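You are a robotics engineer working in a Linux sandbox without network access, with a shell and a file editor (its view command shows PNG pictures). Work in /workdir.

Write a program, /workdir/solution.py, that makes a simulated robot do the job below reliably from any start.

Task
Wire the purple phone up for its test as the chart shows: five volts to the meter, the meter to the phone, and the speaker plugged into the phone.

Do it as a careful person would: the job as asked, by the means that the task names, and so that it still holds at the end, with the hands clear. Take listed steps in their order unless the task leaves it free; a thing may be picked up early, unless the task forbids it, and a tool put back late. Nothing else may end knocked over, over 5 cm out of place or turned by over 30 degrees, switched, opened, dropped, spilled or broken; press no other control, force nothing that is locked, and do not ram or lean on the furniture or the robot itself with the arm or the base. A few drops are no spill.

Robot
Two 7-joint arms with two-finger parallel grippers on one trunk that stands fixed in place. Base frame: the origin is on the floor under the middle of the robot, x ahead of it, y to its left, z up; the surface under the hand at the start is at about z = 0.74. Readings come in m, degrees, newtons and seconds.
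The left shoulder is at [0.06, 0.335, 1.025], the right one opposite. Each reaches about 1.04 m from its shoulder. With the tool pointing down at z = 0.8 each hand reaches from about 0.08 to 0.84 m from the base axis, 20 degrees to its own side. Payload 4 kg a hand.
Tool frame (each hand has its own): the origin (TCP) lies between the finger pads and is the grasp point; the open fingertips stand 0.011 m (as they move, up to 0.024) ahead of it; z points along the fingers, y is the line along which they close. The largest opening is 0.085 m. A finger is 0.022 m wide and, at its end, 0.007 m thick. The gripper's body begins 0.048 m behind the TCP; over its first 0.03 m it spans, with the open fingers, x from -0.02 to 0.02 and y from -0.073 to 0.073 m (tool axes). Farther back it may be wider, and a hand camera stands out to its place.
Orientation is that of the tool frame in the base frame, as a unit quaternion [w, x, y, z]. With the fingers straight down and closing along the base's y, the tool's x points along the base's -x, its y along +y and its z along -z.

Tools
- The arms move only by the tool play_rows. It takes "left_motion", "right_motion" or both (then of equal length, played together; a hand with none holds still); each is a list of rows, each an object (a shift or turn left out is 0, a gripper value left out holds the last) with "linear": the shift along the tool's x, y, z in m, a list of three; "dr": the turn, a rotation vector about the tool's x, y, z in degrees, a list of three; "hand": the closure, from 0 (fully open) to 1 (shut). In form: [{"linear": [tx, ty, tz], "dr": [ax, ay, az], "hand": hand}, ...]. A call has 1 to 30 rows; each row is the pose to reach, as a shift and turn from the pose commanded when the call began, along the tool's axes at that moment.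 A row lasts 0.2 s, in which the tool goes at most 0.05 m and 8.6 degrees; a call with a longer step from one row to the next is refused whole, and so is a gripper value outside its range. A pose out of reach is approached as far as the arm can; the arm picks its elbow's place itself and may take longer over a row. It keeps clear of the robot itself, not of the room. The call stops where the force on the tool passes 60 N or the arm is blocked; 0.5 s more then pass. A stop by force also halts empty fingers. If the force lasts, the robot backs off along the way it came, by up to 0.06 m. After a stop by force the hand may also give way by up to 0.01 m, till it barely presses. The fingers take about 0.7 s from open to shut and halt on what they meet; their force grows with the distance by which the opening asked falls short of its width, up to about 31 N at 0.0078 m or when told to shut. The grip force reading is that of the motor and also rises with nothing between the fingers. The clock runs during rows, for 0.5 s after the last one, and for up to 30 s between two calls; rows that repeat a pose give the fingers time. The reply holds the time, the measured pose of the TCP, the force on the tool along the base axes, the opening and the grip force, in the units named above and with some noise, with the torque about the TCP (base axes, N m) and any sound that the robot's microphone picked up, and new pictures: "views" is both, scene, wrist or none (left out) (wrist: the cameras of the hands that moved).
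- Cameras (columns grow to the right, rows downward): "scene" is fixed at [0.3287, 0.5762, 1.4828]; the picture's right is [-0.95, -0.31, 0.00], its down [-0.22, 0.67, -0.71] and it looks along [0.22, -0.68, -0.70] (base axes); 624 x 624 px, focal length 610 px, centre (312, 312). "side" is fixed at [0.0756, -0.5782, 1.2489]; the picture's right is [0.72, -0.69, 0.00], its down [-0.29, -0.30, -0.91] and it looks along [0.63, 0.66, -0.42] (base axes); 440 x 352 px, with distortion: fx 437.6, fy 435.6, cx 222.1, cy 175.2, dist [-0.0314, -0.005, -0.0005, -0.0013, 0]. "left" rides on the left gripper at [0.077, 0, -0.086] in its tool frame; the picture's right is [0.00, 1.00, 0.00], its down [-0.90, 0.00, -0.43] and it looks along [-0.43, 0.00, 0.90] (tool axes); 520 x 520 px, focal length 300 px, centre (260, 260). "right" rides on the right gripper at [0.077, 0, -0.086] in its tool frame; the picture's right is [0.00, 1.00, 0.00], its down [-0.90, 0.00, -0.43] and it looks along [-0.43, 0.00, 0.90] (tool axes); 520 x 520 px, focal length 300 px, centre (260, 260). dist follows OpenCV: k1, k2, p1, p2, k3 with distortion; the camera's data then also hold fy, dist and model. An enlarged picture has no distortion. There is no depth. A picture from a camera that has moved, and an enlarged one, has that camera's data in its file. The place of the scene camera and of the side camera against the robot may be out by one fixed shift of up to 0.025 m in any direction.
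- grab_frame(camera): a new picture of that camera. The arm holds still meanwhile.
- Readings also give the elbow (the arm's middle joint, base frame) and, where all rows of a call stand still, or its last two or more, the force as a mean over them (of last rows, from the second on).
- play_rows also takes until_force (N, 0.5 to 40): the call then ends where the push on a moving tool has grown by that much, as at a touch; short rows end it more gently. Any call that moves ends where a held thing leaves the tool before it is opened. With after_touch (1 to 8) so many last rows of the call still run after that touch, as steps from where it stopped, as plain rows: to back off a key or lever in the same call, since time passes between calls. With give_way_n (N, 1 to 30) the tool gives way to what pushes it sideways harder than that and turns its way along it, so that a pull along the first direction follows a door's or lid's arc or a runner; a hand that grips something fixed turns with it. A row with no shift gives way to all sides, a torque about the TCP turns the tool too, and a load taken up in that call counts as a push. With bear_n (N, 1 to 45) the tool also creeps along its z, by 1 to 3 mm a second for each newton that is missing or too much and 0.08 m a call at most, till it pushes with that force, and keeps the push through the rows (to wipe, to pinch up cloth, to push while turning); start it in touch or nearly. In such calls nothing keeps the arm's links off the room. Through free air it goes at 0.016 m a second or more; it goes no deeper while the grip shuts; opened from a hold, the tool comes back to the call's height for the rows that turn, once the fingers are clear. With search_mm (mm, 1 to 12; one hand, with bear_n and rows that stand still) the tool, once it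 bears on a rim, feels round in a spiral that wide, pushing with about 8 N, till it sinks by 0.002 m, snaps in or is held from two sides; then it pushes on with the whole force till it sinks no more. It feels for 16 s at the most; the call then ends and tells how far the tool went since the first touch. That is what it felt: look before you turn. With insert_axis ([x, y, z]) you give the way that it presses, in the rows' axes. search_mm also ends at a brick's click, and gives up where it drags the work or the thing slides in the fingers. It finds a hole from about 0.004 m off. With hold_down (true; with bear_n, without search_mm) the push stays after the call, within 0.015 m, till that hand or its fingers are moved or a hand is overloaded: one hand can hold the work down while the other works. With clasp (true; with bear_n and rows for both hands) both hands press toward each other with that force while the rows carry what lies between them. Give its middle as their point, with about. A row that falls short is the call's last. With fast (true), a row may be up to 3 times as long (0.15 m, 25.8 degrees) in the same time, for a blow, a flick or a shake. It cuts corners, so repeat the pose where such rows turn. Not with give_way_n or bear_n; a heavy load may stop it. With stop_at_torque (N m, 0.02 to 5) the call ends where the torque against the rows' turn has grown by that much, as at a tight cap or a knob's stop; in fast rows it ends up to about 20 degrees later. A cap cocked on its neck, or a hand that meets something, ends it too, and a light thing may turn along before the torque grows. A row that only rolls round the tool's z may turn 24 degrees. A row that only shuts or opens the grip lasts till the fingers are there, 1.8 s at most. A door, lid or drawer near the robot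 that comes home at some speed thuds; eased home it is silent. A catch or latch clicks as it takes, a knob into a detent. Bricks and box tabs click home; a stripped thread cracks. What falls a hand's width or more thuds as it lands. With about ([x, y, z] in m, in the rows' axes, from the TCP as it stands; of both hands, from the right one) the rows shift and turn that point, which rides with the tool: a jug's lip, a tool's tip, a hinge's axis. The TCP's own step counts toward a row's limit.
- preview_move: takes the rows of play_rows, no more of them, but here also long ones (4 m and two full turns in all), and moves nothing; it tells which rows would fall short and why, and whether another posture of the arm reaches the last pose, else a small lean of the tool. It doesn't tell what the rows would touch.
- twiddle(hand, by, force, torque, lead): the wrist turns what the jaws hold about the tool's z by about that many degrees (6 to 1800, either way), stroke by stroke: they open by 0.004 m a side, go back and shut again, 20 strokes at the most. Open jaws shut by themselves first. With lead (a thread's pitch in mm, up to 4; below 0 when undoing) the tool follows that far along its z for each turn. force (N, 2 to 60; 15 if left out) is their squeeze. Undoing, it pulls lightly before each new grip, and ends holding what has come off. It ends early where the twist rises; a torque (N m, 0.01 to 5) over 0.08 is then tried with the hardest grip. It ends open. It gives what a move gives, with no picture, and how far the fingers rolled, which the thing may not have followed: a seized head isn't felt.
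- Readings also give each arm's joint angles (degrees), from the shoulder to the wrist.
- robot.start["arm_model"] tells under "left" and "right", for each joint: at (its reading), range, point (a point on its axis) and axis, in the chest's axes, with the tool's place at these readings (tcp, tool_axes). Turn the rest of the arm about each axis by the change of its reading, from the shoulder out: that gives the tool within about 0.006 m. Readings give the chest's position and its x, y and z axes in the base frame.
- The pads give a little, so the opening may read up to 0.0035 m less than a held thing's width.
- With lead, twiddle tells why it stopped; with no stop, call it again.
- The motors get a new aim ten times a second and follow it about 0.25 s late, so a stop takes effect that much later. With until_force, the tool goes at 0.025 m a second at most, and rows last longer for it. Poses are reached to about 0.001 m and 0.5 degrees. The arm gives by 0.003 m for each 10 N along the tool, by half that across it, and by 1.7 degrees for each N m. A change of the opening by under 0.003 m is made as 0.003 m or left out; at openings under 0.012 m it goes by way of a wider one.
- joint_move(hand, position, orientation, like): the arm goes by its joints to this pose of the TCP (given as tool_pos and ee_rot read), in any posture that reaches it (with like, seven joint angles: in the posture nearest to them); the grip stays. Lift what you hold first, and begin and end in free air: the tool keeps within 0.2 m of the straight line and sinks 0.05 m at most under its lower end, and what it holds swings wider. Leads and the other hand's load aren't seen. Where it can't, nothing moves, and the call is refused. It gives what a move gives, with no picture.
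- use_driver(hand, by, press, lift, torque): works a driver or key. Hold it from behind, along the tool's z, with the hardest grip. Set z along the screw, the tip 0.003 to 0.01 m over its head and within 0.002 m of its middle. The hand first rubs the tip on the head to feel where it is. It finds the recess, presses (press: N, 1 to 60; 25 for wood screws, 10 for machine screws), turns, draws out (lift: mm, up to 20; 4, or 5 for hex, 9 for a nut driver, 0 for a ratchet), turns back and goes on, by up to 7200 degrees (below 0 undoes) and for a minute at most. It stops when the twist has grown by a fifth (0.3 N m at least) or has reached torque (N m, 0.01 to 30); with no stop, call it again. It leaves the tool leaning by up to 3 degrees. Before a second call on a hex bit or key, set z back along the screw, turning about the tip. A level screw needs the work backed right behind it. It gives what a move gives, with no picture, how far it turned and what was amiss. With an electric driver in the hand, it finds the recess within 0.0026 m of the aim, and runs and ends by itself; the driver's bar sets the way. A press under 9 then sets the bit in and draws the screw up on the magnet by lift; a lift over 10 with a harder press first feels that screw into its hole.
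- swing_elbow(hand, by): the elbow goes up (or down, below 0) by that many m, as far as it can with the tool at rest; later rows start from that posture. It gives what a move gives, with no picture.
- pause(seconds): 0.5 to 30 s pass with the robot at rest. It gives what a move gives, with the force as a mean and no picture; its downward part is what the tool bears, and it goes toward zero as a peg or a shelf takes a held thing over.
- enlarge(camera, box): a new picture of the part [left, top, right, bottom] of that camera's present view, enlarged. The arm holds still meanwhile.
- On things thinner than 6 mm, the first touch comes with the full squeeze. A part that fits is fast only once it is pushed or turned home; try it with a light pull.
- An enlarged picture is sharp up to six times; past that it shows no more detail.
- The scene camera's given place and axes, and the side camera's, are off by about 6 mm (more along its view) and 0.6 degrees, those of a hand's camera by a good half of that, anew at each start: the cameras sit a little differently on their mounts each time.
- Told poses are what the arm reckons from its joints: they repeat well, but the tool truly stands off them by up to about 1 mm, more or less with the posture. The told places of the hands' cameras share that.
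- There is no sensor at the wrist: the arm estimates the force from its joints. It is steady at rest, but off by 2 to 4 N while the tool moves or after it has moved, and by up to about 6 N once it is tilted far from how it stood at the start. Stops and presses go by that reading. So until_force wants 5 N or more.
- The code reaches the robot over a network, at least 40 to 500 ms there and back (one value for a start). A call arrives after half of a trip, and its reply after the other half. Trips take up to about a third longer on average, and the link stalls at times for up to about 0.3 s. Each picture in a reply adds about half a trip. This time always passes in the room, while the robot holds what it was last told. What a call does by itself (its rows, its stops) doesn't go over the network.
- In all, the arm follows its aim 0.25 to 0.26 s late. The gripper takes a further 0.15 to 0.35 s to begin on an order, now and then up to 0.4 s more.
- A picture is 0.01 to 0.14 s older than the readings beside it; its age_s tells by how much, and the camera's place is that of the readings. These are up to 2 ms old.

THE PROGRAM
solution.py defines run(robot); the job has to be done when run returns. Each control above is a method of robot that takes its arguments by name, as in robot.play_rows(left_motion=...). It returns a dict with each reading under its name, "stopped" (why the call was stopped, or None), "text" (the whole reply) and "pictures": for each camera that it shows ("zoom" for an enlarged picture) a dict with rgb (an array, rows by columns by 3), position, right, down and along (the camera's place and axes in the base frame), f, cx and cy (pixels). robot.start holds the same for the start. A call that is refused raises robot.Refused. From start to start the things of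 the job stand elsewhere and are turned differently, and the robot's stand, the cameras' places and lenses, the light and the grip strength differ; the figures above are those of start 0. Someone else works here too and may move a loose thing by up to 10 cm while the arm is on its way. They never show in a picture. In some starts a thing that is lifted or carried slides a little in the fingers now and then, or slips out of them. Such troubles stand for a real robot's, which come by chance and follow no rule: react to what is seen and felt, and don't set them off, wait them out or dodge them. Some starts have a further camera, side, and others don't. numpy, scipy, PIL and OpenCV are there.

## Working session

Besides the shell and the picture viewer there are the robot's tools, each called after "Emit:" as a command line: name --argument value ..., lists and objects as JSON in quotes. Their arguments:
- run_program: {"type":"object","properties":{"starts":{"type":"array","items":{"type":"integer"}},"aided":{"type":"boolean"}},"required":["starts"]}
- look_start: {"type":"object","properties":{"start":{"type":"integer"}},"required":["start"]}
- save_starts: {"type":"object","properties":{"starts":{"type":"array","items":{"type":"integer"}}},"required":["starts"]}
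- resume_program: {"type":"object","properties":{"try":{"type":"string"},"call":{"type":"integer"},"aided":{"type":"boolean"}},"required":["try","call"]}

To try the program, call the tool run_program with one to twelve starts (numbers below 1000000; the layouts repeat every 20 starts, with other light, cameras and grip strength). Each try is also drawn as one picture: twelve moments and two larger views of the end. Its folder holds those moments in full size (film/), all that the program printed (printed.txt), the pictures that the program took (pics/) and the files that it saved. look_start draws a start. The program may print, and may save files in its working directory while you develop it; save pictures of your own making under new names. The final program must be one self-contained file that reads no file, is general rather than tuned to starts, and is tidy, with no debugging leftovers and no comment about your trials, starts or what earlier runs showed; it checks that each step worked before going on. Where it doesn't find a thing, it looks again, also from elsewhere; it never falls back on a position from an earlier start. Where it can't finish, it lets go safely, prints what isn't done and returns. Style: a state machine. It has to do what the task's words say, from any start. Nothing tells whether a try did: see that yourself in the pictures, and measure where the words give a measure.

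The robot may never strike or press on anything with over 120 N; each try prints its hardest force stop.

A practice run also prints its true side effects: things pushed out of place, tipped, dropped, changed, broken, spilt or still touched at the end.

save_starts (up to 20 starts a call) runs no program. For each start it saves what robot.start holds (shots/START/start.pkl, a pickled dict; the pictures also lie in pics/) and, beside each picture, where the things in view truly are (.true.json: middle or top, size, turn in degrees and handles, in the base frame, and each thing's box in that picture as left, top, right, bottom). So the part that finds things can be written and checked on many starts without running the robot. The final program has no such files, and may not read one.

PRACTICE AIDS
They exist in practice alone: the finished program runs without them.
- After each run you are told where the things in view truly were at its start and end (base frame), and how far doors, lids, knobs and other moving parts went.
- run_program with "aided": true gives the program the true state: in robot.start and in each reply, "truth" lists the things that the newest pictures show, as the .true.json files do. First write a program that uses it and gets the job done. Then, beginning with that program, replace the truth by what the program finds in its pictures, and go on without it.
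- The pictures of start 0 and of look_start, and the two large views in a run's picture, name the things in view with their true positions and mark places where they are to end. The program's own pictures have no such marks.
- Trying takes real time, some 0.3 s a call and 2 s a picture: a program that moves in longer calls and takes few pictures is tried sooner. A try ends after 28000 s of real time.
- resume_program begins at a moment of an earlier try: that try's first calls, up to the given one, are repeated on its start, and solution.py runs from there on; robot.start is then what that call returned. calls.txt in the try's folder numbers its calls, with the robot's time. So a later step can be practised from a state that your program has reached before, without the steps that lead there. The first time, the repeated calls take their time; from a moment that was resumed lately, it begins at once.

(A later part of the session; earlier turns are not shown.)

```bash
cd /workdir && cat parts/a_base.py parts/b_arm.py
```

```text
"""Wires the purple phone up for its test: 5 V -> meter IN, meter OUT -> phone USB, speaker -> jack."""
import functools
import itertools
from dataclasses import dataclass

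import cv2
import numpy as np
from scipy import ndimage, sparse
from scipy.optimize import least_squares
from scipy.spatial import KDTree
from scipy.spatial.transform import Rotation as Rot

MM = 0.001
UP = np.array([0.0, 0.0, 1.0])
NOMINAL_TABLE = 0.74
FULL_OPENING = 0.085


class Trouble(Exception):
    """A step did not work out; the message says what was seen or felt."""


# ---------------------------------------------------------------- geometry

def heading(yaw):
    return np.array([np.cos(np.radians(yaw)), np.sin(np.radians(yaw)), 0.0])


def yaw_of(v):
    return float(np.degrees(np.arctan2(v[1], v[0])))


def wrap(angle):
    return (angle + 180.0) % 360.0 - 180.0


def unit(v):
    return v / np.linalg.norm(v, axis=-1, keepdims=True)


def turn(yaw, pitch=0.0, roll=0.0):
    return Rot.from_euler("ZYX", [yaw, pitch, roll], degrees=True).as_matrix()


def angle_between(a, b):
    return float(np.degrees(Rot.from_matrix(a.T @ b).magnitude()))


def tool_turn(yaw, tilt):
    """Fingers down and leaning their tips ahead by tilt, with the camera trailing."""
    return turn(yaw) @ turn(0.0, 180.0 - tilt)


def tool_yaw(pose):
    return yaw_of(np.cross(pose.R[:, 1], UP))


def grid(*axes):
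    return np.stack(np.meshgrid(*axes, indexing="ij"), -1)


@dataclass
class Pose:
    p: np.ndarray
    R: np.ndarray

    def __matmul__(self, other):
        return Pose(self.p + self.R @ other.p, self.R @ other.R)

    def inverse(self):
        return Pose(-self.R.T @ self.p, self.R.T)

    def out(self, points):
        return np.asarray(points) @ self.R.T + self.p

    def into(self, points):
        return (np.asarray(points) - self.p) @ self.R

    def shifted(self, shift):
        return Pose(self.p + shift, self.R)

    def nudged(self, step):
        """The pose after a shift (mm) and a turn (degrees) along its own axes."""
        step = np.asarray(step, float)
        return self @ Pose(step[:3] * MM, Rot.from_rotvec(step[3:], degrees=True).as_matrix())

    def towards(self, other, share):
        way = Rot.from_matrix(self.R.T @ other.R).as_rotvec()
        return Pose(self.p + share * (other.p - self.p), self.R @ Rot.from_rotvec(share * way).as_matrix())

    @property
    def yaw(self):
        return yaw_of(self.R[:, 0])


class View:
    """A picture with its camera."""

    def __init__(self, picture, correction=None):
        axes = np.column_stack([picture["right"], picture["down"], picture["along"]])
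        self.told = Pose(np.array(picture["position"], float), Rot.from_matrix(axes).as_matrix())
        self.pose = self.told @ correction if correction else self.told
        self.f = float(picture["f"])
        self.centre = np.array([picture["cx"], picture["cy"]]) - 0.5
        self.rgb = np.asarray(picture["rgb"], np.float32)

    def project(self, points):
        local = self.pose.into(points)
        return self.centre + self.f * local[..., :2] / np.maximum(local[..., 2:], 1e-3)

    def ray(self, pixel):
        flat = (np.asarray(pixel, float) - self.centre) / self.f
        return unit(np.concatenate([flat, np.ones_like(flat[..., :1])], -1) @ self.pose.R.T)

    def at_height(self, pixel, z):
        ray = self.ray(pixel)
        return self.pose.p + ray * (z - self.pose.p[2]) / np.minimum(ray[..., 2:], -1e-3)

    def scale(self, point):
        """Pixels to the metre at that point."""
        return self.f / self.pose.into(point)[2]


def sample(image, pixels, outside=0.0):
    """Interpolated values of a one-channel image at an array of (column, row) places."""
    return ndimage.map_coordinates(image, [pixels[..., 1], pixels[..., 0]], order=1, cval=outside)


def blur(image, sigma):
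    return cv2.GaussianBlur(image, (0, 0), sigma)


def triangulate(views, pixels):
    """The point nearest to the rays, and its largest distance from them."""
    across = [np.eye(3) - np.outer(r, r) for r in (v.ray(p) for v, p in zip(views, pixels))]
    point = np.linalg.solve(sum(across), sum(a @ v.pose.p for a, v in zip(across, views)))
    return point, max(np.linalg.norm(a @ (point - v.pose.p)) for a, v in zip(across, views))


# ---------------------------------------------------------------- the arms

class Kinematics:
    """One arm's joints, for choosing postures that stay clear of their limits."""

    def __init__(self, start, name):
        model = start["arm_model"][name]
        chest = Pose(np.array(start["chest position"]), np.array(start["chest axes"]).T)
        self.side = 1.0 if name == "left" else -1.0
        self.zero = np.array(model["at"])
        self.limits = np.array(model["range"])
        self.points = chest.out(model["point"])
        self.axes = unit(np.array(model["axis"]) @ chest.R.T)
        self.tool = Pose(chest.out(model["tcp"]),
                         Rot.from_matrix(chest.R @ np.array(model["tool_axes"]).T).as_matrix())

    def forward(self, joints):
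        turns = Rot.from_rotvec(self.axes * (joints - self.zero)[:, None], degrees=True).as_matrix()
        link, points, axes = Pose(np.zeros(3), np.eye(3)), [], []
        for point, axis, rotation in zip(self.points, self.axes, turns):
            points.append(link.out(point))
            axes.append(link.R @ axis)
            link = link @ Pose(point - rotation @ point, rotation)
        return link @ self.tool, np.array(points), np.array(axes)

    def swivel(self, points):
        """How far the elbow is swung outward from the top, in degrees, with its two directions."""
        reach = unit(points[5] - points[1])
        top = unit(UP - reach * reach[2])
        outward = np.cross(top, reach) * self.side
        elbow = points[3] - points[1]
        return np.degrees(np.arctan2(elbow @ outward, elbow @ top)), top, outward

    def solve(self, pose, swivel):
        """Joint angles for that pose and elbow swivel, or None where it is out of reach."""
        joints = np.array([0.0, 50.0, -55.0, 90.0, 55.0, 55.0, 130.0])
        bearing = yaw_of(pose.p - self.points[1])
        joints[0] = -self.side * bearing - 25.0
        joints[6] += self.side * (bearing - tool_yaw(pose))
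        for _ in range(40):
            tool, points, axes = self.forward(joints)
            now, top, outward = self.swivel(points)
            error = np.r_[(pose.p - tool.p) * 4, Rot.from_matrix(pose.R @ tool.R.T).as_rotvec(),
                          np.radians(swivel - now) * 0.3]
            if np.abs(error).max() < 0.004:
                return np.r_[wrap(joints[:6]), joints[6]]
            sideways = outward * np.cos(np.radians(now)) - top * np.sin(np.radians(now))
            elbow = np.cross(axes, points[3] - points) * (np.arange(7) < 3)[:, None]
            wrist = np.cross(axes, points[5] - points) * (np.arange(7) < 5)[:, None]
            jacobian = np.vstack([np.cross(axes, tool.p - points).T * 4, axes.T, (elbow - 0.6 * wrist) @ sideways * 1.3])
            step = jacobian.T @ np.linalg.solve(jacobian @ jacobian.T + 1e-3 * np.eye(7), error)
            joints = joints + np.degrees(step) / max(1.0, np.abs(step).max() / 0.4)
        return None

    def margin(self, joints):
        """Degrees left to the nearest limit; a nearly straight elbow counts as one."""
        return min((joints - self.limits[:, 0]).min(), (self.limits[:, 1] - joints).min(), joints[3] - 18.0)


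class Link:
    """The robot with its newest readings."""

    def __init__(self, robot):
        self.robot = robot
        self.reply = robot.start

    def call(self, control, **arguments):
        try:
            reply = getattr(self.robot, control)(**arguments)
        except self.robot.Refused as refusal:
            raise Trouble(f"{control} was refused: {refusal}") from refusal
        if "left_tool_pos" in reply:
            self.reply = reply
        return reply


class Arm:
    """One arm with its gripper and its camera."""

    PICTURE = 520

    def __init__(self, link, name):
        self.link, self.name = link, name
        self.model = Kinematics(link.robot.start, name)
        self.told_mount = self.pose.inverse() @ View(link.robot.start["pictures"][name]).told
        self.mount = self.told_mount
        self.table = NOMINAL_TABLE

    def reading(self, what):
        return self.link.reply[f"{self.name}_{what}"]

    @property
    def pose(self):
        w, x, y, z = self.reading("ee_rot")
        return Pose(np.array(self.reading("tool_pos"), float), Rot.from_quat([x, y, z, w]).as_matrix())

    @property
    def joints(self):
        return np.array(self.reading("joint angles"), float)

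    @property
    def opening(self):
        return self.reading("gripper_width")

    @property
    def force(self):
        return np.array(self.reading("wrist_force"), float)

    def play(self, rows, **options):
        return self.link.call("play_rows", **{f"{self.name}_motion": rows}, **options)

    def rows_through(self, poses, step):
        """Rows from where the tool is through those poses, none longer than step."""
        start = last = self.pose
        rows = []
        for pose in poses:
            length = max(np.linalg.norm(pose.p - last.p) / step, angle_between(last.R, pose.R) / min(8.0, 400 * step))
            count = int(length) + 1
            for share in np.arange(1, count + 1) / count:
                row = start.inverse() @ last.towards(pose, share)
                rows.append({"linear": row.p.tolist(), "dr": Rot.from_matrix(row.R).as_rotvec(degrees=True).tolist()})
            last = pose
        return rows

    def near(self, pose, distance, angle):
        return np.linalg.norm(self.pose.p - pose.p) < distance and angle_between(self.pose.R, pose.R) < angle

    def move(self, *poses, step=0.045, opening=None, **options):
        """Moves through the poses in straight lines, and checks that the last one was reached."""
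        rows = self.rows_through(poses, step)
        if len(rows) > 30:
            stages = [[pose] for pose in poses] if len(poses) > 1 else [[self.pose.towards(poses[0], 0.5)], poses]
            for stage in stages:
                self.move(*stage, step=step, opening=opening, **options)
            return
        if opening is not None:
            rows[0]["hand"] = self.closure(opening)
        reply = self.play(rows, **options)
        if reply["stopped"]:
            raise Trouble(f"the {self.name} arm {reply['stopped']}")
        if not self.near(poses[-1], 6 * MM, 3):
            note('short', poses[-1].into(self.pose.p) / MM, angle_between(self.pose.R, poses[-1].R), self.force, self.joints)
            raise Trouble(f"the {self.name} arm fell short of its aim")

    def settle(self, pose):
        """Takes out what is left between the tool and that pose."""
        for _ in range(2):
            if not self.near(pose, 0.5 * MM, 0.6):
                self.move(pose)

    def advance(self, shift):
        """Shifts the arm's aim by that much, about a millimetre a row, whatever holds the tool back."""
        count = int(np.clip(np.linalg.norm(shift) / MM, 1, 8))
        return self.play([{"linear": (self.pose.R.T @ shift * row / count).tolist()} for row in range(1, count + 1)])

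    def closure(self, opening):
        return float(np.clip(1.0 - opening / FULL_OPENING, 0.0, 1.0))

    def grip(self, opening):
        self.play([{"hand": self.closure(opening)}] * 2)

    def take_posture(self, pose, joints):
        x, y, z, w = Rot.from_matrix(pose.R).as_quat()
        self.link.call("joint_move", hand=self.name, position=pose.p.tolist(),
                       orientation=[w, x, y, z], like=joints.tolist())

    def view(self, picture):
        return View(picture, self.told_mount.inverse() @ self.mount)

    def look(self, point=None, span=None):
        """A picture: the whole view, or enlarged to span metres round a point."""
        if point is None:
            return self.view(self.link.call("grab_frame", camera=self.name)["pictures"][self.name])
        local = (self.pose @ self.mount).into(point)
        focal = self.link.robot.start["pictures"][self.name]["f"]
        size = int(np.clip(focal * span / local[2], self.PICTURE / 6 + 1, self.PICTURE - 2))
        corner = self.PICTURE / 2 + focal * local[:2] / local[2] - size / 2
        left, top = (int(c) for c in np.clip(corner, 0, self.PICTURE - size))
        reply = self.link.call("enlarge", camera=self.name, box=[left, top, left + size, top + size])
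        return self.view(reply["pictures"]["zoom"])

    def aim(self, point, yaw, tilt, distance, below=0.0):
        """The tool pose from which the camera sees that point, below degrees to the free side of its axis."""
        camera = Pose(np.zeros(3), tool_turn(yaw, tilt)) @ self.mount
        sight = camera.R @ [0.0, -np.sin(np.radians(below)), np.cos(np.radians(below))]
        return Pose(point - distance * sight - camera.p, tool_turn(yaw, tilt))
```

```bash
cd /workdir && cat parts/c_colour.py parts/d_calib.py parts/e_sockets.py parts/f_bench.py
```

```text
# ---------------------------------------------------------------- colours

HUES = {"red": 0, "green": 128, "teal": 184, "blue": 214, "purple": 272}


def bench_colour(view):
    """The colour of the bare bench: the commonest light, nearly grey one in view."""
    pixels = view.rgb[::4, ::4].reshape(-1, 3)
    light = pixels.mean(1)
    grey = (np.ptp(pixels, axis=1) < 0.25 * light) & (light > 0.6 * np.percentile(light, 90))
    return np.median(pixels[grey] if grey.sum() > 50 else pixels, axis=0)


def hue_mask(view, colour, cast):
    """Where the picture, freed of the camera's colour cast, has that colour."""
    hue, saturation, value = cv2.split(cv2.cvtColor(blur(view.rgb, 1.0) / cast * cast.mean(), cv2.COLOR_RGB2HSV))
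    return (np.abs(wrap(hue - HUES[colour])) < 15) & (saturation > 0.3) & (saturation * value > 18)


def find_device(views, colour, height):
    """Roughly where the middle of the device of that colour is, or None."""
    best, most = None, 0.0
    for view in views:
        mask = hue_mask(view, colour, bench_colour(view)).astype(np.uint8)
        count, labels = cv2.connectedComponents(cv2.dilate(mask, np.ones((5, 5), np.uint8)))
        for label in range(1, count):
            outline = cv2.convexHull(np.argwhere((labels == label) & (mask > 0))[:, ::-1].astype(np.int32))
            moments = cv2.moments(outline)
            if moments["m00"] < 100:
                continue
            middle = view.at_height(np.array([moments["m10"], moments["m01"]]) / moments["m00"], height)
            area = moments["m00"] / view.scale(middle) ** 2
            cut = outline.min() < 2 or outline.max() > len(mask) - 3
            weight = area * view.scale(middle) ** 0.5 * (0.3 if cut else 1.0)
            if 0.3 < middle[0] < 1.0 and abs(middle[1]) < 0.55 and 0.002 < area < 0.04 and weight > most:
                best, most = middle, weight
    return best


# ---------------------------------------------------------------- edges

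def edge_profiles(image, pixels, normals, reach, breadth):
    """The image's slope along each normal, averaged over breadth pixels to both sides."""
    steps = np.arange(-np.ceil(reach) - 1, np.ceil(reach) + 2)
    tangents = normals[:, ::-1] * [1, -1]
    places = (pixels[:, None, None] + steps[None, :, None, None] * normals[:, None, None]
              + np.linspace(-breadth, breadth, 5)[None, None, :, None] * tangents[:, None, None])
    values = sample(image, places, np.nan).mean(2)
    return steps[1:-1], np.nan_to_num(values[:, 2:] - values[:, :-2]) / 2


def peaks(steps, profiles):
    """Place, to a fraction of a step, and height of each profile's highest point."""
    rows = np.arange(len(profiles))
    best = profiles[:, 1:-1].argmax(1) + 1
    before, top, after = (profiles[rows, best + k] for k in (-1, 0, 1))
    fraction = np.clip((after - before) / (2 * np.maximum(2 * top - before - after, 1e-9)), -0.5, 0.5)
    return steps[best] + fraction * (steps[1] - steps[0]), top


# ---------------------------------------------------------------- the camera's place on the hand

PAD_HALF_WIDTH = 11 * MM
PAD_FLANK = (1.5 * MM, 6.65 * MM)
PAD_ENDS = (-26.8 * MM, 7.35 * MM)


def fingertip(opening):
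    """How far the fingertips stand ahead of the TCP at that opening."""
    return -0.0327 + np.sqrt(0.05715 ** 2 - (opening / 2 - 0.0055) ** 2)


class PadPicture:
    """A picture of one fully open pad, whose light flank has a known place in the tool frame."""

    def __init__(self, view, side):
        self.view = view
        self.image = np.log(blur(view.rgb.mean(2), 1.5) + 12)
        top, end = PAD_ENDS
        inner, outer = (side * (FULL_OPENING / 2 + y) for y in PAD_FLANK)
        edges = []
        for z in np.linspace(top + 2 * MM, end - 3 * MM, 10):
            edges.append(([PAD_HALF_WIDTH, inner, z], [0, -side, 0], [0, 0, 1], True))
        for z in np.linspace(top + 2 * MM, end - 15 * MM, 8):
            edges.append(([PAD_HALF_WIDTH, outer, z], [0, side, 0], [0, 0, 1], True))
        for y in np.linspace(inner, outer, 7)[1:-1]:
            edges.append(([PAD_HALF_WIDTH, y, top], [0, 0, -1], [0, 1, 0], False))
            edges.append(([PAD_HALF_WIDTH, y, end], [0, 0, 1], [0, 1, 0], False))
        self.points, self.outward, self.along, self.darkens = (np.array(column) for column in zip(*edges))

    def outline(self, mount):
        """Where the flank's edges would show with the camera at mount, and their outward normals."""
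        self.view.pose = mount
        pixels = self.view.project(self.points)
        normals = unit(self.view.project(self.points + self.along * MM) - pixels)[:, ::-1] * [1, -1]
        outward = self.view.project(self.points + self.outward * MM) - pixels
        return pixels, normals * np.sign((outward * normals).sum(1))[:, None]

    def scores(self, mount, shifts):
        """How well the edges match for each shift of the camera."""
        normals = self.outline(mount)[1]
        pixels = self.view.project(self.points - shifts[:, None])
        slope = np.gradient(blur(self.image, 3.0))[::-1]
        falls = -sum(sample(slope[k], pixels) * normals[:, k] for k in (0, 1))
        return np.clip(np.where(self.darkens, falls, np.abs(falls)), -0.025, 0.025).sum(1)

    def measure(self, mount, reach):
        """The edges as found one by one within reach pixels, with weights."""
        pixels, normals = self.outline(mount)
        steps, slopes = edge_profiles(self.image, pixels, normals, reach, 3.0)
        offsets, heights = peaks(steps, np.where(self.darkens[:, None], -slopes, np.abs(slopes)))
        return pixels + offsets[:, None] * normals, normals, np.clip(heights / 0.03, 0, 1)


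def fit_mount(pads, told):
    """The camera's true place in the tool frame, from pictures of both pads, or None."""
    def misses(shift):
        mount = told.shifted(shift * MM)
        return np.concatenate([((pad.outline(mount)[0] - pixels) * normals).sum(1) * weights
                               for pad, (pixels, normals, weights) in zip(pads, found)] + [shift / 4.0])

    shift = np.zeros(3)
    for reach, step in ((10.0, 0.8), (2.0, 0.25)):
        shifts = shift + grid(*[np.arange(-reach, reach + step / 2, step)] * 3).reshape(-1, 3)
        shift = shifts[sum(pad.scores(told, shifts * MM) for pad in pads).argmax()]
    for reach in (5, 3, 3):
        found = [pad.measure(told.shifted(shift * MM), reach) for pad in pads]
        shift = least_squares(misses, shift, loss="soft_l1").x
    clear = min(weights[pad.darkens].mean() for pad, (_, _, weights) in zip(pads, found))
    return told.shifted(shift * MM) if clear > 0.7 and np.median(np.abs(misses(shift))) < 1.5 else None


# ---------------------------------------------------------------- devices and their sockets

RIMS = {"barrel": (7.3, 7.3, True), "wide": (14.2, 6.6, False), "narrow": (10.4, 4.7, False), "jack": (5.4, 5.4, True)}
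SOCKET_HEIGHT = 42.2 * MM
FACE_PIXEL = 0.25 * MM


@dataclass
class Device:
    """A device with two sockets; its pose lies between them, with x into its face and y to the left."""
    name: str
    rims: tuple
    spacing: float
    pose: Pose = None

    def socket(self, side):
        return self.pose @ Pose(np.array([0.0, side * self.spacing / 2, 0.0]), np.eye(3))


def face_points(pose, half_width, half_height):
    """The points of a face as a picture taken square on would hold them."""
    rows, columns = (np.arange(-half, half, FACE_PIXEL) for half in (half_height, half_width))
    down, right = np.moveaxis(grid(rows, columns), -1, 0)
    return pose.out(np.stack([np.zeros_like(down), -right, -down], -1))


def light_lines(view, points, width):
    """How much lighter than their surroundings the strokes up to that width are at those points."""
    grey = sample(blur(view.rgb[..., 1:].mean(2), 0.7), view.project(points)).astype(np.float32)
    size = int(width / FACE_PIXEL) | 1
    return cv2.morphologyEx(np.log(grey + 25), cv2.MORPH_TOPHAT, cv2.getStructuringElement(cv2.MORPH_ELLIPSE, (size, size)))


def rim_likeness(lines, rim):
    """For each place, how much the lines around it look like that socket's rim, up to 1."""
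    width, height, is_round = RIMS[rim]
    reach = [int((size / 2 + 3) * MM / FACE_PIXEL) for size in (height, width)]
    place = np.abs(grid(*(np.arange(-r, r + 1) for r in reach))) * FACE_PIXEL / MM
    gap = np.linalg.norm(place, axis=-1) - width / 2 if is_round else (place - [height / 2, width / 2]).max(-1)
    pattern = np.exp(-0.5 * (gap / 0.5) ** 2).astype(np.float32)
    pattern = (pattern - pattern.mean()) / pattern.std()
    size = pattern.shape[::-1]
    spread = np.sqrt(np.maximum(cv2.blur(lines ** 2, size) - cv2.blur(lines, size) ** 2, 0))
    return cv2.filter2D(lines, -1, pattern / pattern.size) / (spread + 0.01)


def socket_pixels(view, device, pose, reach, slack):
    """Where the left and right sockets show, supposing the face is near pose, and how surely."""
    points = face_points(pose, device.spacing / 2 + reach + 12 * MM, reach + 8 * MM)
    lines = light_lines(view, points, 2.5 * MM)
    left, right = (rim_likeness(lines, rim) for rim in device.rims)
    apart, play = int(round(device.spacing / FACE_PIXEL)), int(slack / FACE_PIXEL)
    partner = cv2.dilate(right, np.ones((2 * play + 1, 2 * play + 1), np.uint8))[:, apart:]
    both = np.minimum(left[:, :-apart], partner) + 0.3 * (left[:, :-apart] + partner)
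    row, column = np.unravel_index(both.argmax(), both.shape)
    near = np.zeros_like(right)
    near[max(row - play, 0):row + play + 1, max(column + apart - play, 0):column + apart + play + 1] = 1
    places = [(row, column), np.unravel_index((right * near).argmax(), right.shape)]
    return [view.project(points[place]) for place in places], min(left[places[0]], right[places[1]])


def locate_face(views, device, guess):
    """The device's pose from pictures of its face, or None where they don't agree on it."""
    tries = [guess.nudged([depth, 0, 0, 0, 0, 0]) for depth in (-30, -15, 0, 15, 30)]
    for reach, slack in ((45 * MM, 4 * MM), (6 * MM, 2 * MM), (4 * MM, 1.5 * MM)):
        pixels, likeness = zip(*(max((socket_pixels(view, device, pose, reach, slack) for pose in tries),
                                     key=lambda found: found[1]) for view in views))
        (left, left_miss), (right, right_miss) = (triangulate(views, column) for column in zip(*pixels))
        tries = [Pose((left + right) / 2, turn(yaw_of(left - right) - 90))]
        if np.linalg.norm(tries[0].p - guess.p) > 0.08 or abs(wrap(tries[0].yaw - guess.yaw)) > 25:
            return None
    agree = max(left_miss, right_miss, abs(np.linalg.norm(left - right) - device.spacing)) < 2 * MM
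    return tries[0] if agree and min(likeness) > 0.45 else None


def fit_camera_turn(arm, views, device):
    """The camera's mount, turned about the pads so that near and far pictures agree on the sockets."""
    pixels, likeness = zip(*(socket_pixels(view, device, device.pose, 12 * MM, 2 * MM) for view in views))
    pivot = Pose(np.array([PAD_HALF_WIDTH, 0.0, -9 * MM]), np.eye(3))

    def mounted(step):
        mount = pivot.nudged(np.r_[0, 0, 0, step]) @ pivot.inverse() @ arm.mount
        for view in views:
            view.pose = view.told @ arm.told_mount.inverse() @ mount
        return mount

    def misses(step):
        mounted(step)
        points = np.array([triangulate(views, column)[0] for column in zip(*pixels)])
        errors = [(view.project(points) - seen).ravel() / view.scale(points[0]) for view, seen in zip(views, pixels)]
        return np.r_[np.concatenate(errors) / (0.25 * MM), step / 0.5]

    step = least_squares(misses, np.zeros(3)).x
    return mounted(step if min(likeness) > 0.4 and np.abs(step).max() < 2.5 else np.zeros(3))


def label_width(view, socket):
    """How wide the writing under a socket is."""
    lines = light_lines(view, face_points(socket.shifted(-17 * MM * UP), 20 * MM, 6 * MM), 3 * MM)
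    written = np.flatnonzero((lines > 0.5 * np.percentile(lines, 99)).sum(0) >= 3)
    return np.ptp(written) * FACE_PIXEL if len(written) else 0.0


# ---------------------------------------------------------------- the bench and what the hand may hit

@functools.lru_cache(maxsize=None)
def hand_points(opening_mm):
    """Points all over the outside of the gripper, its camera and the wrist, in the tool frame."""
    half, tip = opening_mm / 2, fingertip(opening_mm * MM) / MM
    boxes = [(-11, 11, half, half + 7, tip - 39, tip), (-7.5, 7.5, half, half + 13, tip - 39, tip - 6),
             (-7.5, 7.5, half, half + 20, tip - 39, tip - 24), (-14, 14, half, half + 32, tip - 62, tip - 37),
             (-20, 20, 0, 73, -95, -38), (-37, 37, 0, 37, -160, -95), (-54, -28, 0, 16, -120, -82),
             (35, 105, 0, 25, -125, -78), (35, 80, 0, 45, -175, -120), (-55, 55, 0, 55, -300, -160)]
    points = []
    for box in boxes:
        spacing = 6 if box[4] > -70 else 15
        block = grid(*(np.linspace(a, b, int((b - a) / spacing) + 2) for a, b in zip(box[::2], box[1::2])))
        skin = np.ones(block.shape[:3], bool)
        skin[1:-1, 1:-1, 1:-1] = False
        points += [block[skin], block[skin] * [1, -1, 1]]
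    return np.concatenate(points) * MM


class Bench:
    """The row of devices. Its frame lies on the table under the meter's sockets, x into the faces, y to the left."""

    def __init__(self, supply, meter, phone):
        devices = (supply, meter, phone)
        height = np.mean([device.pose.p[2] for device in devices])
        facing = turn(yaw_of(supply.pose.p - phone.pose.p) - 90)
        for device in devices:
            device.pose = Pose(np.r_[device.pose.p[:2], height], facing)
        self.pose = meter.pose.shifted(-SOCKET_HEIGHT * UP)
        left, right = (self.pose.into(device.pose.p)[1] / MM for device in (supply, phone))
        self.joints = []
        self.speaker = Pose(self.at(0.0, (right - 129) * MM), facing)
        self.devices = MM * np.array([
            [[0, left - 48, 0], [72, left + 48, 101]],          # supply
            [[0, -48, 0], [72, 48, 101]],                       # meter
            [[0, right - 32, 35], [137, right + 38, 51]],       # phone
            [[9, right - 38, 0], [130, right + 44, 47]],        # its stand
            [[0, right - 168, 0], [62, right - 86, 96]],        # speaker
            [[150, -450, 0], [200, 300, 480]]])                 # chart

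    @property
    def boxes(self):
        """The devices, and the plugs that stand out from them."""
        plugs = [self.pose.into(joint.socket.p) + np.array([[-72 * MM, -joint.kind.width, -joint.kind.height],
                                                            [0.0, joint.kind.width, joint.kind.height]]) / 2
                 for joint in self.joints if joint.made]
        return np.array([*self.devices, *plugs])

    @property
    def yaw(self):
        return self.pose.yaw

    def at(self, x, y, z=0.0):
        return self.pose.out([x, y, z])

    def distance(self, points):
        """From each point to the nearest device; below zero inside one."""
        local, boxes = self.pose.into(points)[..., None, :], self.boxes
        beyond = np.maximum(boxes[:, 0] - local, local - boxes[:, 1])
        return (np.linalg.norm(np.maximum(beyond, 0), axis=-1) + np.minimum(beyond.max(-1), 0)).min(-1)

    def clearance(self, tool, opening):
        return self.distance(tool.out(hand_points(round(opening / MM)))).min()

    def hides(self, camera, points):
        """Which of the points lie behind or in a device, as seen from that place."""
        start, hidden = self.pose.into(camera), np.zeros(points.shape[:-1], bool)
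        way = self.pose.into(points) - start
        way[np.abs(way) < 1e-9] = 1e-9
        for low, high in self.boxes:
            first, second = (low - 2 * MM - start) / way, (high + 2 * MM - start) / way
            hidden |= np.minimum(first, second).max(-1) < np.minimum(np.maximum(first, second).min(-1), 1.0)
        return hidden
```

```bash
cd /workdir && cat parts/g_leads.py parts/j_course.py parts/k_grasp.py
```

```text
# ---------------------------------------------------------------- leads and plugs

@dataclass(frozen=True)
class Kind:
    """A kind of plug: its lead's colour, its body's width and height, and its metal tip's length."""
    name: str
    colour: str
    width: float
    height: float
    tip: float


BARREL = Kind("barrel", "red", 11 * MM, 11 * MM, 10 * MM)
WIDE = Kind("wide", "white", 16 * MM, 9 * MM, 9 * MM)
NARROW = Kind("narrow", "white", 12 * MM, 8 * MM, 6 * MM)
JACK = Kind("jack", "green", 9.5 * MM, 9.5 * MM, 14 * MM)
KINDS = (BARREL, WIDE, NARROW, JACK)
COLOURS = ("red", "white", "green")
HALF_BODY = 13 * MM
CABLE = 4 * MM


@dataclass
class Plug:
    """A plug as seen: the middle of its body, with x toward its tip."""
    kind: Kind
    pose: Pose
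    score: float


def disc(diameter):
    size = int(diameter) | 1
    return cv2.getStructuringElement(cv2.MORPH_ELLIPSE, (size, size))


def grown(mask, radius):
    return cv2.dilate(mask.astype(np.uint8), disc(2 * radius + 1)) > 0


def strong_colour(rgb, colour):
    """From 0 to 1: how clearly each pixel of a picture without colour cast is red, or green."""
    red, green, blue = np.moveaxis(rgb + 8, -1, 0)
    excess = red / np.maximum(green, blue) if colour == "red" else green / np.maximum(red, 1.1 * blue)
    return np.clip((np.log(excess) - 0.05) / (0.7 if colour == "red" else 0.4), 0, 1)


class Plan:
    """The table from straight above, in the bench's frame, with how much each place looks like each lead."""

    FRONT, LEFT, RIGHT, BACK = -0.297, 0.233, -0.375, 0.065

    def __init__(self, bench, views, pixel, around=None, height=4.5 * MM):
        self.bench, self.pixel, self.height = bench, pixel, height
        self.low, high = np.array([self.FRONT, self.RIGHT]), np.array([self.BACK, self.LEFT])
        if around is not None:
            self.low, high = bench.pose.into(around)[:2] - 0.055, bench.pose.into(around)[:2] + 0.055
        flat = grid(*(np.arange(a, b, pixel) for a, b in zip(self.low, high)))
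        self.points = bench.pose.out(np.dstack([flat, np.full(flat.shape[:2], height)]))
        on_table = (flat[..., 0] > self.FRONT) & (flat[..., 1] < self.LEFT)
        self.leads = {colour: np.zeros(flat.shape[:2], np.float32) for colour in COLOURS}
        self.seen = np.zeros(flat.shape[:2], bool)
        for view in views:
            pixels = view.project(self.points).astype(np.float32)
            seen = on_table & (pixels.min(-1) > 1) & (pixels.max(-1) < len(view.rgb) - 2)
            seen &= ~bench.hides(view.pose.p, self.points)
            if seen.sum() > 100:
                rgb = cv2.remap(blur(view.rgb, 0.6), pixels[..., 0], pixels[..., 1], cv2.INTER_LINEAR)
                for colour, likeness in self.classify(rgb, seen).items():
                    self.leads[colour] = np.maximum(self.leads[colour], likeness * seen)
                self.seen |= seen
        self.masks = {colour: self.blobs(colour) for colour in COLOURS}
        for colour in COLOURS:
            self.masks[colour] = self.longest(colour)

    def classify(self, rgb, seen):
        """The white lead shows by being lighter than the table, warmer in tint, and a ridge between its shadows."""
        cast = np.median(rgb[seen], axis=0)
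        leads = {colour: strong_colour(rgb / cast * cast.mean(), colour) for colour in ("red", "green")}
        light = rgb[..., cast.argsort()[:2]].mean(2) + 1.0
        usual = np.median(light[seen])
        coloured = np.maximum(leads["red"], leads["green"])
        bare = seen & ~grown((coloured > 0.3) | (light < 0.6 * usual), 2 * MM / self.pixel)
        filled = light[tuple(ndimage.distance_transform_edt(~bare, return_distances=False, return_indices=True))]
        ground = np.maximum(cv2.medianBlur(filled.clip(0, 255).astype(np.uint8), int(0.045 / self.pixel) | 1), 0.87 * usual)
        scale = np.clip(np.log(256 / ground), 0.04, 0.22)
        lighter = np.log(light / ground) / scale
        red, green, blue = np.moveaxis(np.log((blur(rgb, 0.5 * MM / self.pixel) + 4) / (cast + 4)), -1, 0)
        warmer = (np.minimum(red - blue, 1.5 * (green - blue)) - 0.015) / 0.06
        ridge = cv2.morphologyEx(np.log(blur(filled, 0.7)), cv2.MORPH_TOPHAT, disc(8 * MM / self.pixel)) / scale
        white = np.maximum(lighter, np.minimum(1.3 * ridge - 0.1, 3 * lighter)).clip(0) + warmer.clip(0) * (light > 0.8 * usual)
        leads["white"] = (white * (coloured < 0.1)).clip(0, 1).astype(np.float32)
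        return leads

    def cell(self, points):
        """Column and row of those points."""
        return ((self.bench.pose.into(points)[..., :2] - self.low) / self.pixel)[..., ::-1]

    def blobs(self, colour):
        likely = blur(self.leads[colour], 0.5 * MM / self.pixel)
        labels, count = ndimage.label(likely > 0.45)
        sure = ndimage.sum(likely > 0.7, labels, np.arange(count + 1)) * self.pixel ** 2 > 20 * MM ** 2
        return sure[labels] & (labels > 0)

    def longest(self, colour):
        """The blobs of that colour that are long, or join a long one under another lead."""
        own = self.masks[colour]
        labels, _ = ndimage.label(self.bridged(colour))
        lengths = [0.0] + [np.hypot(rows.stop - rows.start, columns.stop - columns.start) * self.pixel
                           for rows, columns in ndimage.find_objects(labels)]
        return own & (np.array(lengths) > 0.055)[labels]

    def bridged(self, colour):
        """The lead with the places where it may run on under another one."""
        own = self.masks[colour]
        return grown(own | (self.others(colour) & (self.distance(own) < 12 * MM)), 2 * MM / self.pixel)

    def others(self, *colours):
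        return np.any([mask & (name not in colours) for name, mask in self.masks.items()], axis=0)

    def distance(self, mask):
        """From each place to the nearest one in the mask."""
        if not mask.any():
            return np.ones(mask.shape, np.float32)
        return cv2.distanceTransform((~mask).astype(np.uint8), cv2.DIST_L2, 5) * self.pixel

    def flat(self, mask):
        """The (x, y) of the mask's places in the bench's frame."""
        return self.low + np.argwhere(mask) * self.pixel

    def trace(self, colour):
        """Points 2 mm apart along the lead from end to end, or none."""
        labels, count = ndimage.label(self.bridged(colour))
        if not count:
            return np.zeros((0, 3))
        cells = np.argwhere(labels[::2, ::2] == 1 + np.bincount(labels.ravel())[1:].argmax()) * 2
        toll = 1 + 4 * np.exp(-self.distance(~self.masks[colour])[tuple(cells.T)] / MM)
        a, b = KDTree(cells).query_pairs(3, output_type="ndarray").T
        graph = sparse.csr_matrix((np.linalg.norm(cells[a] - cells[b], axis=1) * (toll[a] + toll[b]), (a, b)), (len(cells),) * 2)
        ends = [toll.argmin()]
        for _ in range(2):
            hops = sparse.csgraph.dijkstra(graph, False, ends[-1], unweighted=True)
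            ends.append(np.where(np.isfinite(hops) & (toll < 3), hops, 0).argmax())
        before = sparse.csgraph.dijkstra(graph, False, ends[-2], return_predecessors=True)[1]
        path = ends[-1:]
        while before[path[-1]] >= 0:
            path.append(before[path[-1]])
        line = ndimage.gaussian_filter1d(self.points[tuple(cells[path].T)], 2.5, axis=0, mode="nearest")
        length = np.r_[0, np.linalg.norm(np.diff(line, axis=0), axis=1).cumsum()]
        return np.column_stack([np.interp(np.arange(0, length[-1], 2 * MM), length, column) for column in line.T])

    def room(self, points, mask):
        """How far each of those points keeps from the mask."""
        return sample(self.distance(mask), self.cell(points), 1.0)


@functools.lru_cache(maxsize=None)
def plug_pattern(kind):
    """Groups of points that have the lead's colour, and of points just beside them that don't."""
    half, sides = kind.width / 2 / MM - (0.6 if kind.colour == "white" else 0.0), (-1, 1)
    along = np.linspace(-11, 11, 12)
    pairs = [[((x, side * (half - 1.3)), (x, side * (half + 1.3))) for x in along] for side in sides]
    pairs.append([((-11.7, side * y), (-14.5, side * (y + 1))) for y in (3.6, half - 1) for side in sides])
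    pairs.append([((11.7, y), (14.5 if kind.colour != "white" else 16 + kind.tip / MM, y))
                  for y in np.linspace(-half + 1.5, half - 1.5, 5)])
    pairs.append([((x, 0), (x, side * 5.5)) for x in np.linspace(-25, -17, 5) for side in sides])
    pairs.append([((x, 0), (x + 48, side * 1.5)) for x in np.linspace(-20, -14, 4) for side in sides])
    groups = np.array([[k == group for group, points in enumerate(pairs) for _ in points] for k in range(len(pairs))])
    points = np.array(sum(pairs, [])) * MM
    return points[:, 0], points[:, 1], (groups / groups.sum(1, keepdims=True)).T


def plug_contrast(plan, image, kind, places):
    """How well such a plug fits at each (x, y, yaw) of the bench's frame, for each part of its outline."""
    inside, outside, groups = plug_pattern(kind)
    cos, sin = np.cos(places[..., 2:]), np.sin(places[..., 2:])
    values = []
    for x, y in (inside.T, outside.T):
        flat = np.stack([places[..., :1] + cos * x - sin * y, places[..., 1:2] + sin * x + cos * y], -1)
        values.append(sample(image, ((flat - plan.low) / plan.pixel)[..., ::-1]))
    return (values[0] - values[1]) @ groups


def find_plugs(plan, colour):
    """The plugs of that lead that show in the plan, best first."""
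    image = blur(plan.leads[colour], 0.5 * MM / plan.pixel)
    depth = blur(plan.distance(~plan.masks[colour]), 1.0)
    labels, count = ndimage.label(depth > 3.4 * MM)
    found = []
    for middle in ndimage.center_of_mass(depth, labels, range(1, count + 1)):
        for kind in (kind for kind in KINDS if kind.colour == colour):
            yaw, along, across = np.moveaxis(grid(np.radians(np.arange(0, 360, 6)), np.arange(-12, 13, 1.5) * MM,
                                                  np.arange(-2, 3) * MM), -1, 0)
            x, y = plan.low + np.array(middle) * plan.pixel
            places = np.stack([x + along * np.cos(yaw) - across * np.sin(yaw),
                               y + along * np.sin(yaw) + across * np.cos(yaw), yaw], -1).reshape(-1, 3)
            for step in (0.6, 0.3, 0.15, 0.0):
                scores = plug_contrast(plan, image, kind, places).mean(-1)
                best = places[scores.argmax()]
                places = best + grid(*[np.arange(-3, 4)] * 3).reshape(-1, 3) * [MM, MM, 0.04] * step
            pose = plan.bench.pose @ Pose(np.r_[best[:2], kind.height / 2], turn(np.degrees(best[2])))
            found.append(Plug(kind, pose, scores.max()))
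    plugs = []
    for plug in sorted(found, key=lambda plug: -plug.score):
        if plug.score > 0.4 and all(np.linalg.norm(plug.pose.p - other.pose.p) > 10 * MM for other in plugs):
            plugs.append(plug)
    return plugs


def front_offset(view, plug, kind):
    """How far ahead of its supposed place the front of a plug shows against a device's face, or None."""
    along = np.arange(-3, 26, 0.2) * MM
    across = np.linspace(-2.5, 2.5, 11) * MM
    pixels = view.project(plug.out(grid(along, across, [kind.height / 2])[:, :, 0]))
    red, green, blue = (sample(view.rgb[..., k], pixels).mean(1) / level for k, level in enumerate(bench_colour(view)))
    strength = {"red": red - np.maximum(green, blue), "green": green - np.maximum(red, blue),
                "white": green - 2 * np.maximum(blue - green, 0)}[kind.colour]
    runs = np.lib.stride_tricks.sliding_window_view(np.log(strength.clip(0) + 0.06), 21)
    sharp, broad = runs[:, 7:9].mean(1) - runs[:, 12:14].mean(1), runs[:, :3].mean(1) - runs[:, 18:].mean(1)
    edges = ((sharp > max(0.09, 0.15 * sharp.max())) & (sharp > 0.4 * broad) & (broad > 0.1)
             & (sharp == ndimage.maximum_filter1d(sharp, 9)) & (runs[:, :9].min(1) > np.log(0.11)))
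    return min(along[10:-10][edges] - HALF_BODY, key=abs, default=None)


# ---------------------------------------------------------------- the leads as the chart has them

@dataclass(eq=False)
class Joint:
    """One plug-and-socket connection of the chart."""
    name: str
    kind: Kind
    socket: Pose
    made: bool = False
    slides: int = 0


class Lead:
    """A lead with the joints at its two ends, the left one first."""

    LENGTH = 0.325

    def __init__(self, bench, left, right):
        self.bench, self.joints, self.colour = bench, [left, right], left.kind.colour
        self.ys = np.array([bench.pose.into(joint.socket.p)[1] for joint in self.joints])
        self.relays = 0

    @property
    def free(self):
        """For each end, whether it is still to be plugged in."""
        return np.array([not joint.made for joint in self.joints])

    def outside_loop(self, points):
        """How far those points lie outside the loop in which the lead stands out from its sockets once it is wired."""
        x, y, _ = np.moveaxis(self.bench.pose.into(points), -1, 0)
        radius = np.ptp(self.ys) / 2
        return np.hypot(np.minimum(x + (self.LENGTH - np.pi * radius) / 2, 0), y - self.ys.mean()) - radius

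    def course(self, depth, shift):
        """Points 2 mm apart along the lead laid as a U, its free ends depth before their sockets and shift to the left."""
        (left_x, right_x), (left_y, right_y) = -depth * self.free, self.ys + shift * self.free
        radius = (left_y - right_y) / 2
        bend_x = (left_x + right_x + np.pi * radius - self.LENGTH) / 2
        along = np.arange(0, self.LENGTH, 2 * MM) - (left_x - bend_x)
        angle = np.clip(along / radius, 0, np.pi)
        x = bend_x - radius * np.sin(angle) + np.abs(along - angle * radius)
        y = (left_y + right_y) / 2 + radius * np.cos(angle)
        return self.bench.pose.out(np.column_stack([x, y, np.zeros_like(x)]))

    def seen(self, plan):
        """The lead's line in the plan, from its left end to its right one."""
        line = plan.trace(self.colour)
        if len(line) < 3:
            return line
        if self.free.all():
            backward = np.cross(line[:-1] - line[0], np.diff(line, axis=0))[:, 2].sum() < 0
        else:
            fixed = self.free.argmin()
            backward = np.linalg.norm(line[[0, -1]] - self.joints[fixed].socket.p, axis=1).argmin() != fixed
        return line[::-1] if backward else line

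    def plug_ends(self, line):
        """The stretches of such a line that its free plugs take up."""
        return np.concatenate([end for end, free in zip((line[:14], line[-14:]), self.free) if free])


def line_pose(line, index, way):
    """The pose at that point of a line, heading along it (way 1) or back (way -1)."""
    return Pose(line[index], turn(yaw_of(way * (line[index + 4] - line[index - 4]))))


# ---------------------------------------------------------------- where to take hold

HOVER = 50 * MM


@dataclass
class Grasp:
    """A way to take a plug or a piece of cable that lies along spot's x axis, its underside level above the table."""
    arm: Arm
    colour: str
    spot: Pose
    tilt: float
    kind: Kind = None
    level: float = 0.0

    @property
    def width(self):
        return self.kind.width if self.kind else CABLE

    @property
    def opening(self):
        return self.width + (9 * MM if self.kind else 11 * MM)

    @property
    def holds(self):
        return max(self.width - 3 * MM, 1.2 * MM) < self.arm.opening < self.width + 1.5 * MM

    def tool(self, lift=0.0):
        """The tool's pose with the pads' rear corners that far above the thing's underside."""
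        facing = tool_turn(self.spot.yaw, self.tilt)
        corner = self.spot.p - heading(self.spot.yaw) * (HALF_BODY + 0.5 * MM if self.kind else PAD_HALF_WIDTH)
        corner[2] = self.arm.table + self.level + lift
        return Pose(corner - facing @ [PAD_HALF_WIDTH, 0.0, fingertip(self.width)], facing)

    def strip(self, across):
        return self.spot.out(grid(np.arange(-15, 12, 2) * MM, np.ravel(across), [0.0]).reshape(-1, 3))

    def room(self, plan, wired):
        """How far the fingers keep from the leads on the table, and the closed fingertips from the wired ones."""
        others = plan.others(self.colour, *(lead.colour for lead in wired))
        fingers = self.strip(np.outer((-1, 1), self.opening / 2 + np.linspace(0, 8 * MM, 5)))
        gap = self.strip(np.linspace(-0.5, 0.5, 11) * self.opening)
        return min(plan.room(fingers, others | plan.masks[self.colour]).min(), plan.room(gap, others).min(),
                   *(lead.outside_loop(self.strip([-9 * MM, 9 * MM])).min() for lead in wired))

    def in_hand(self):
        """The plug in the tool frame, once the pads have centred and squared it."""
        middle = np.r_[self.spot.p[:2], self.arm.table + self.level + self.kind.height / 2]
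        return Pose(self.arm.pose.into(middle) * [1, 0, 1], tool_turn(0, self.tilt).T)


def follow_cable(plan, colour, spot):
    """The pose of the piece of cable that lies at about that spot, or None."""
    local = spot.into(plan.points[plan.masks[colour]])[:, :2]
    local = local[(np.abs(local) < 11 * MM).all(1)]
    for reach in (8 * MM, 4 * MM, 3 * MM):
        if len(local) * plan.pixel ** 2 < 40 * MM ** 2 or np.ptp(local[:, 0]) < 18 * MM:
            return None
        curve = np.polyfit(local[:, 0], local[:, 1], 2)
        local = local[np.abs(np.polyval(curve, local[:, 0]) - local[:, 1]) < reach]
    return spot.nudged([0, np.polyval(curve, [-9 * MM, 0, 9 * MM]).mean() / MM, 0, 0, 0, np.degrees(np.arctan(curve[1]))])
```

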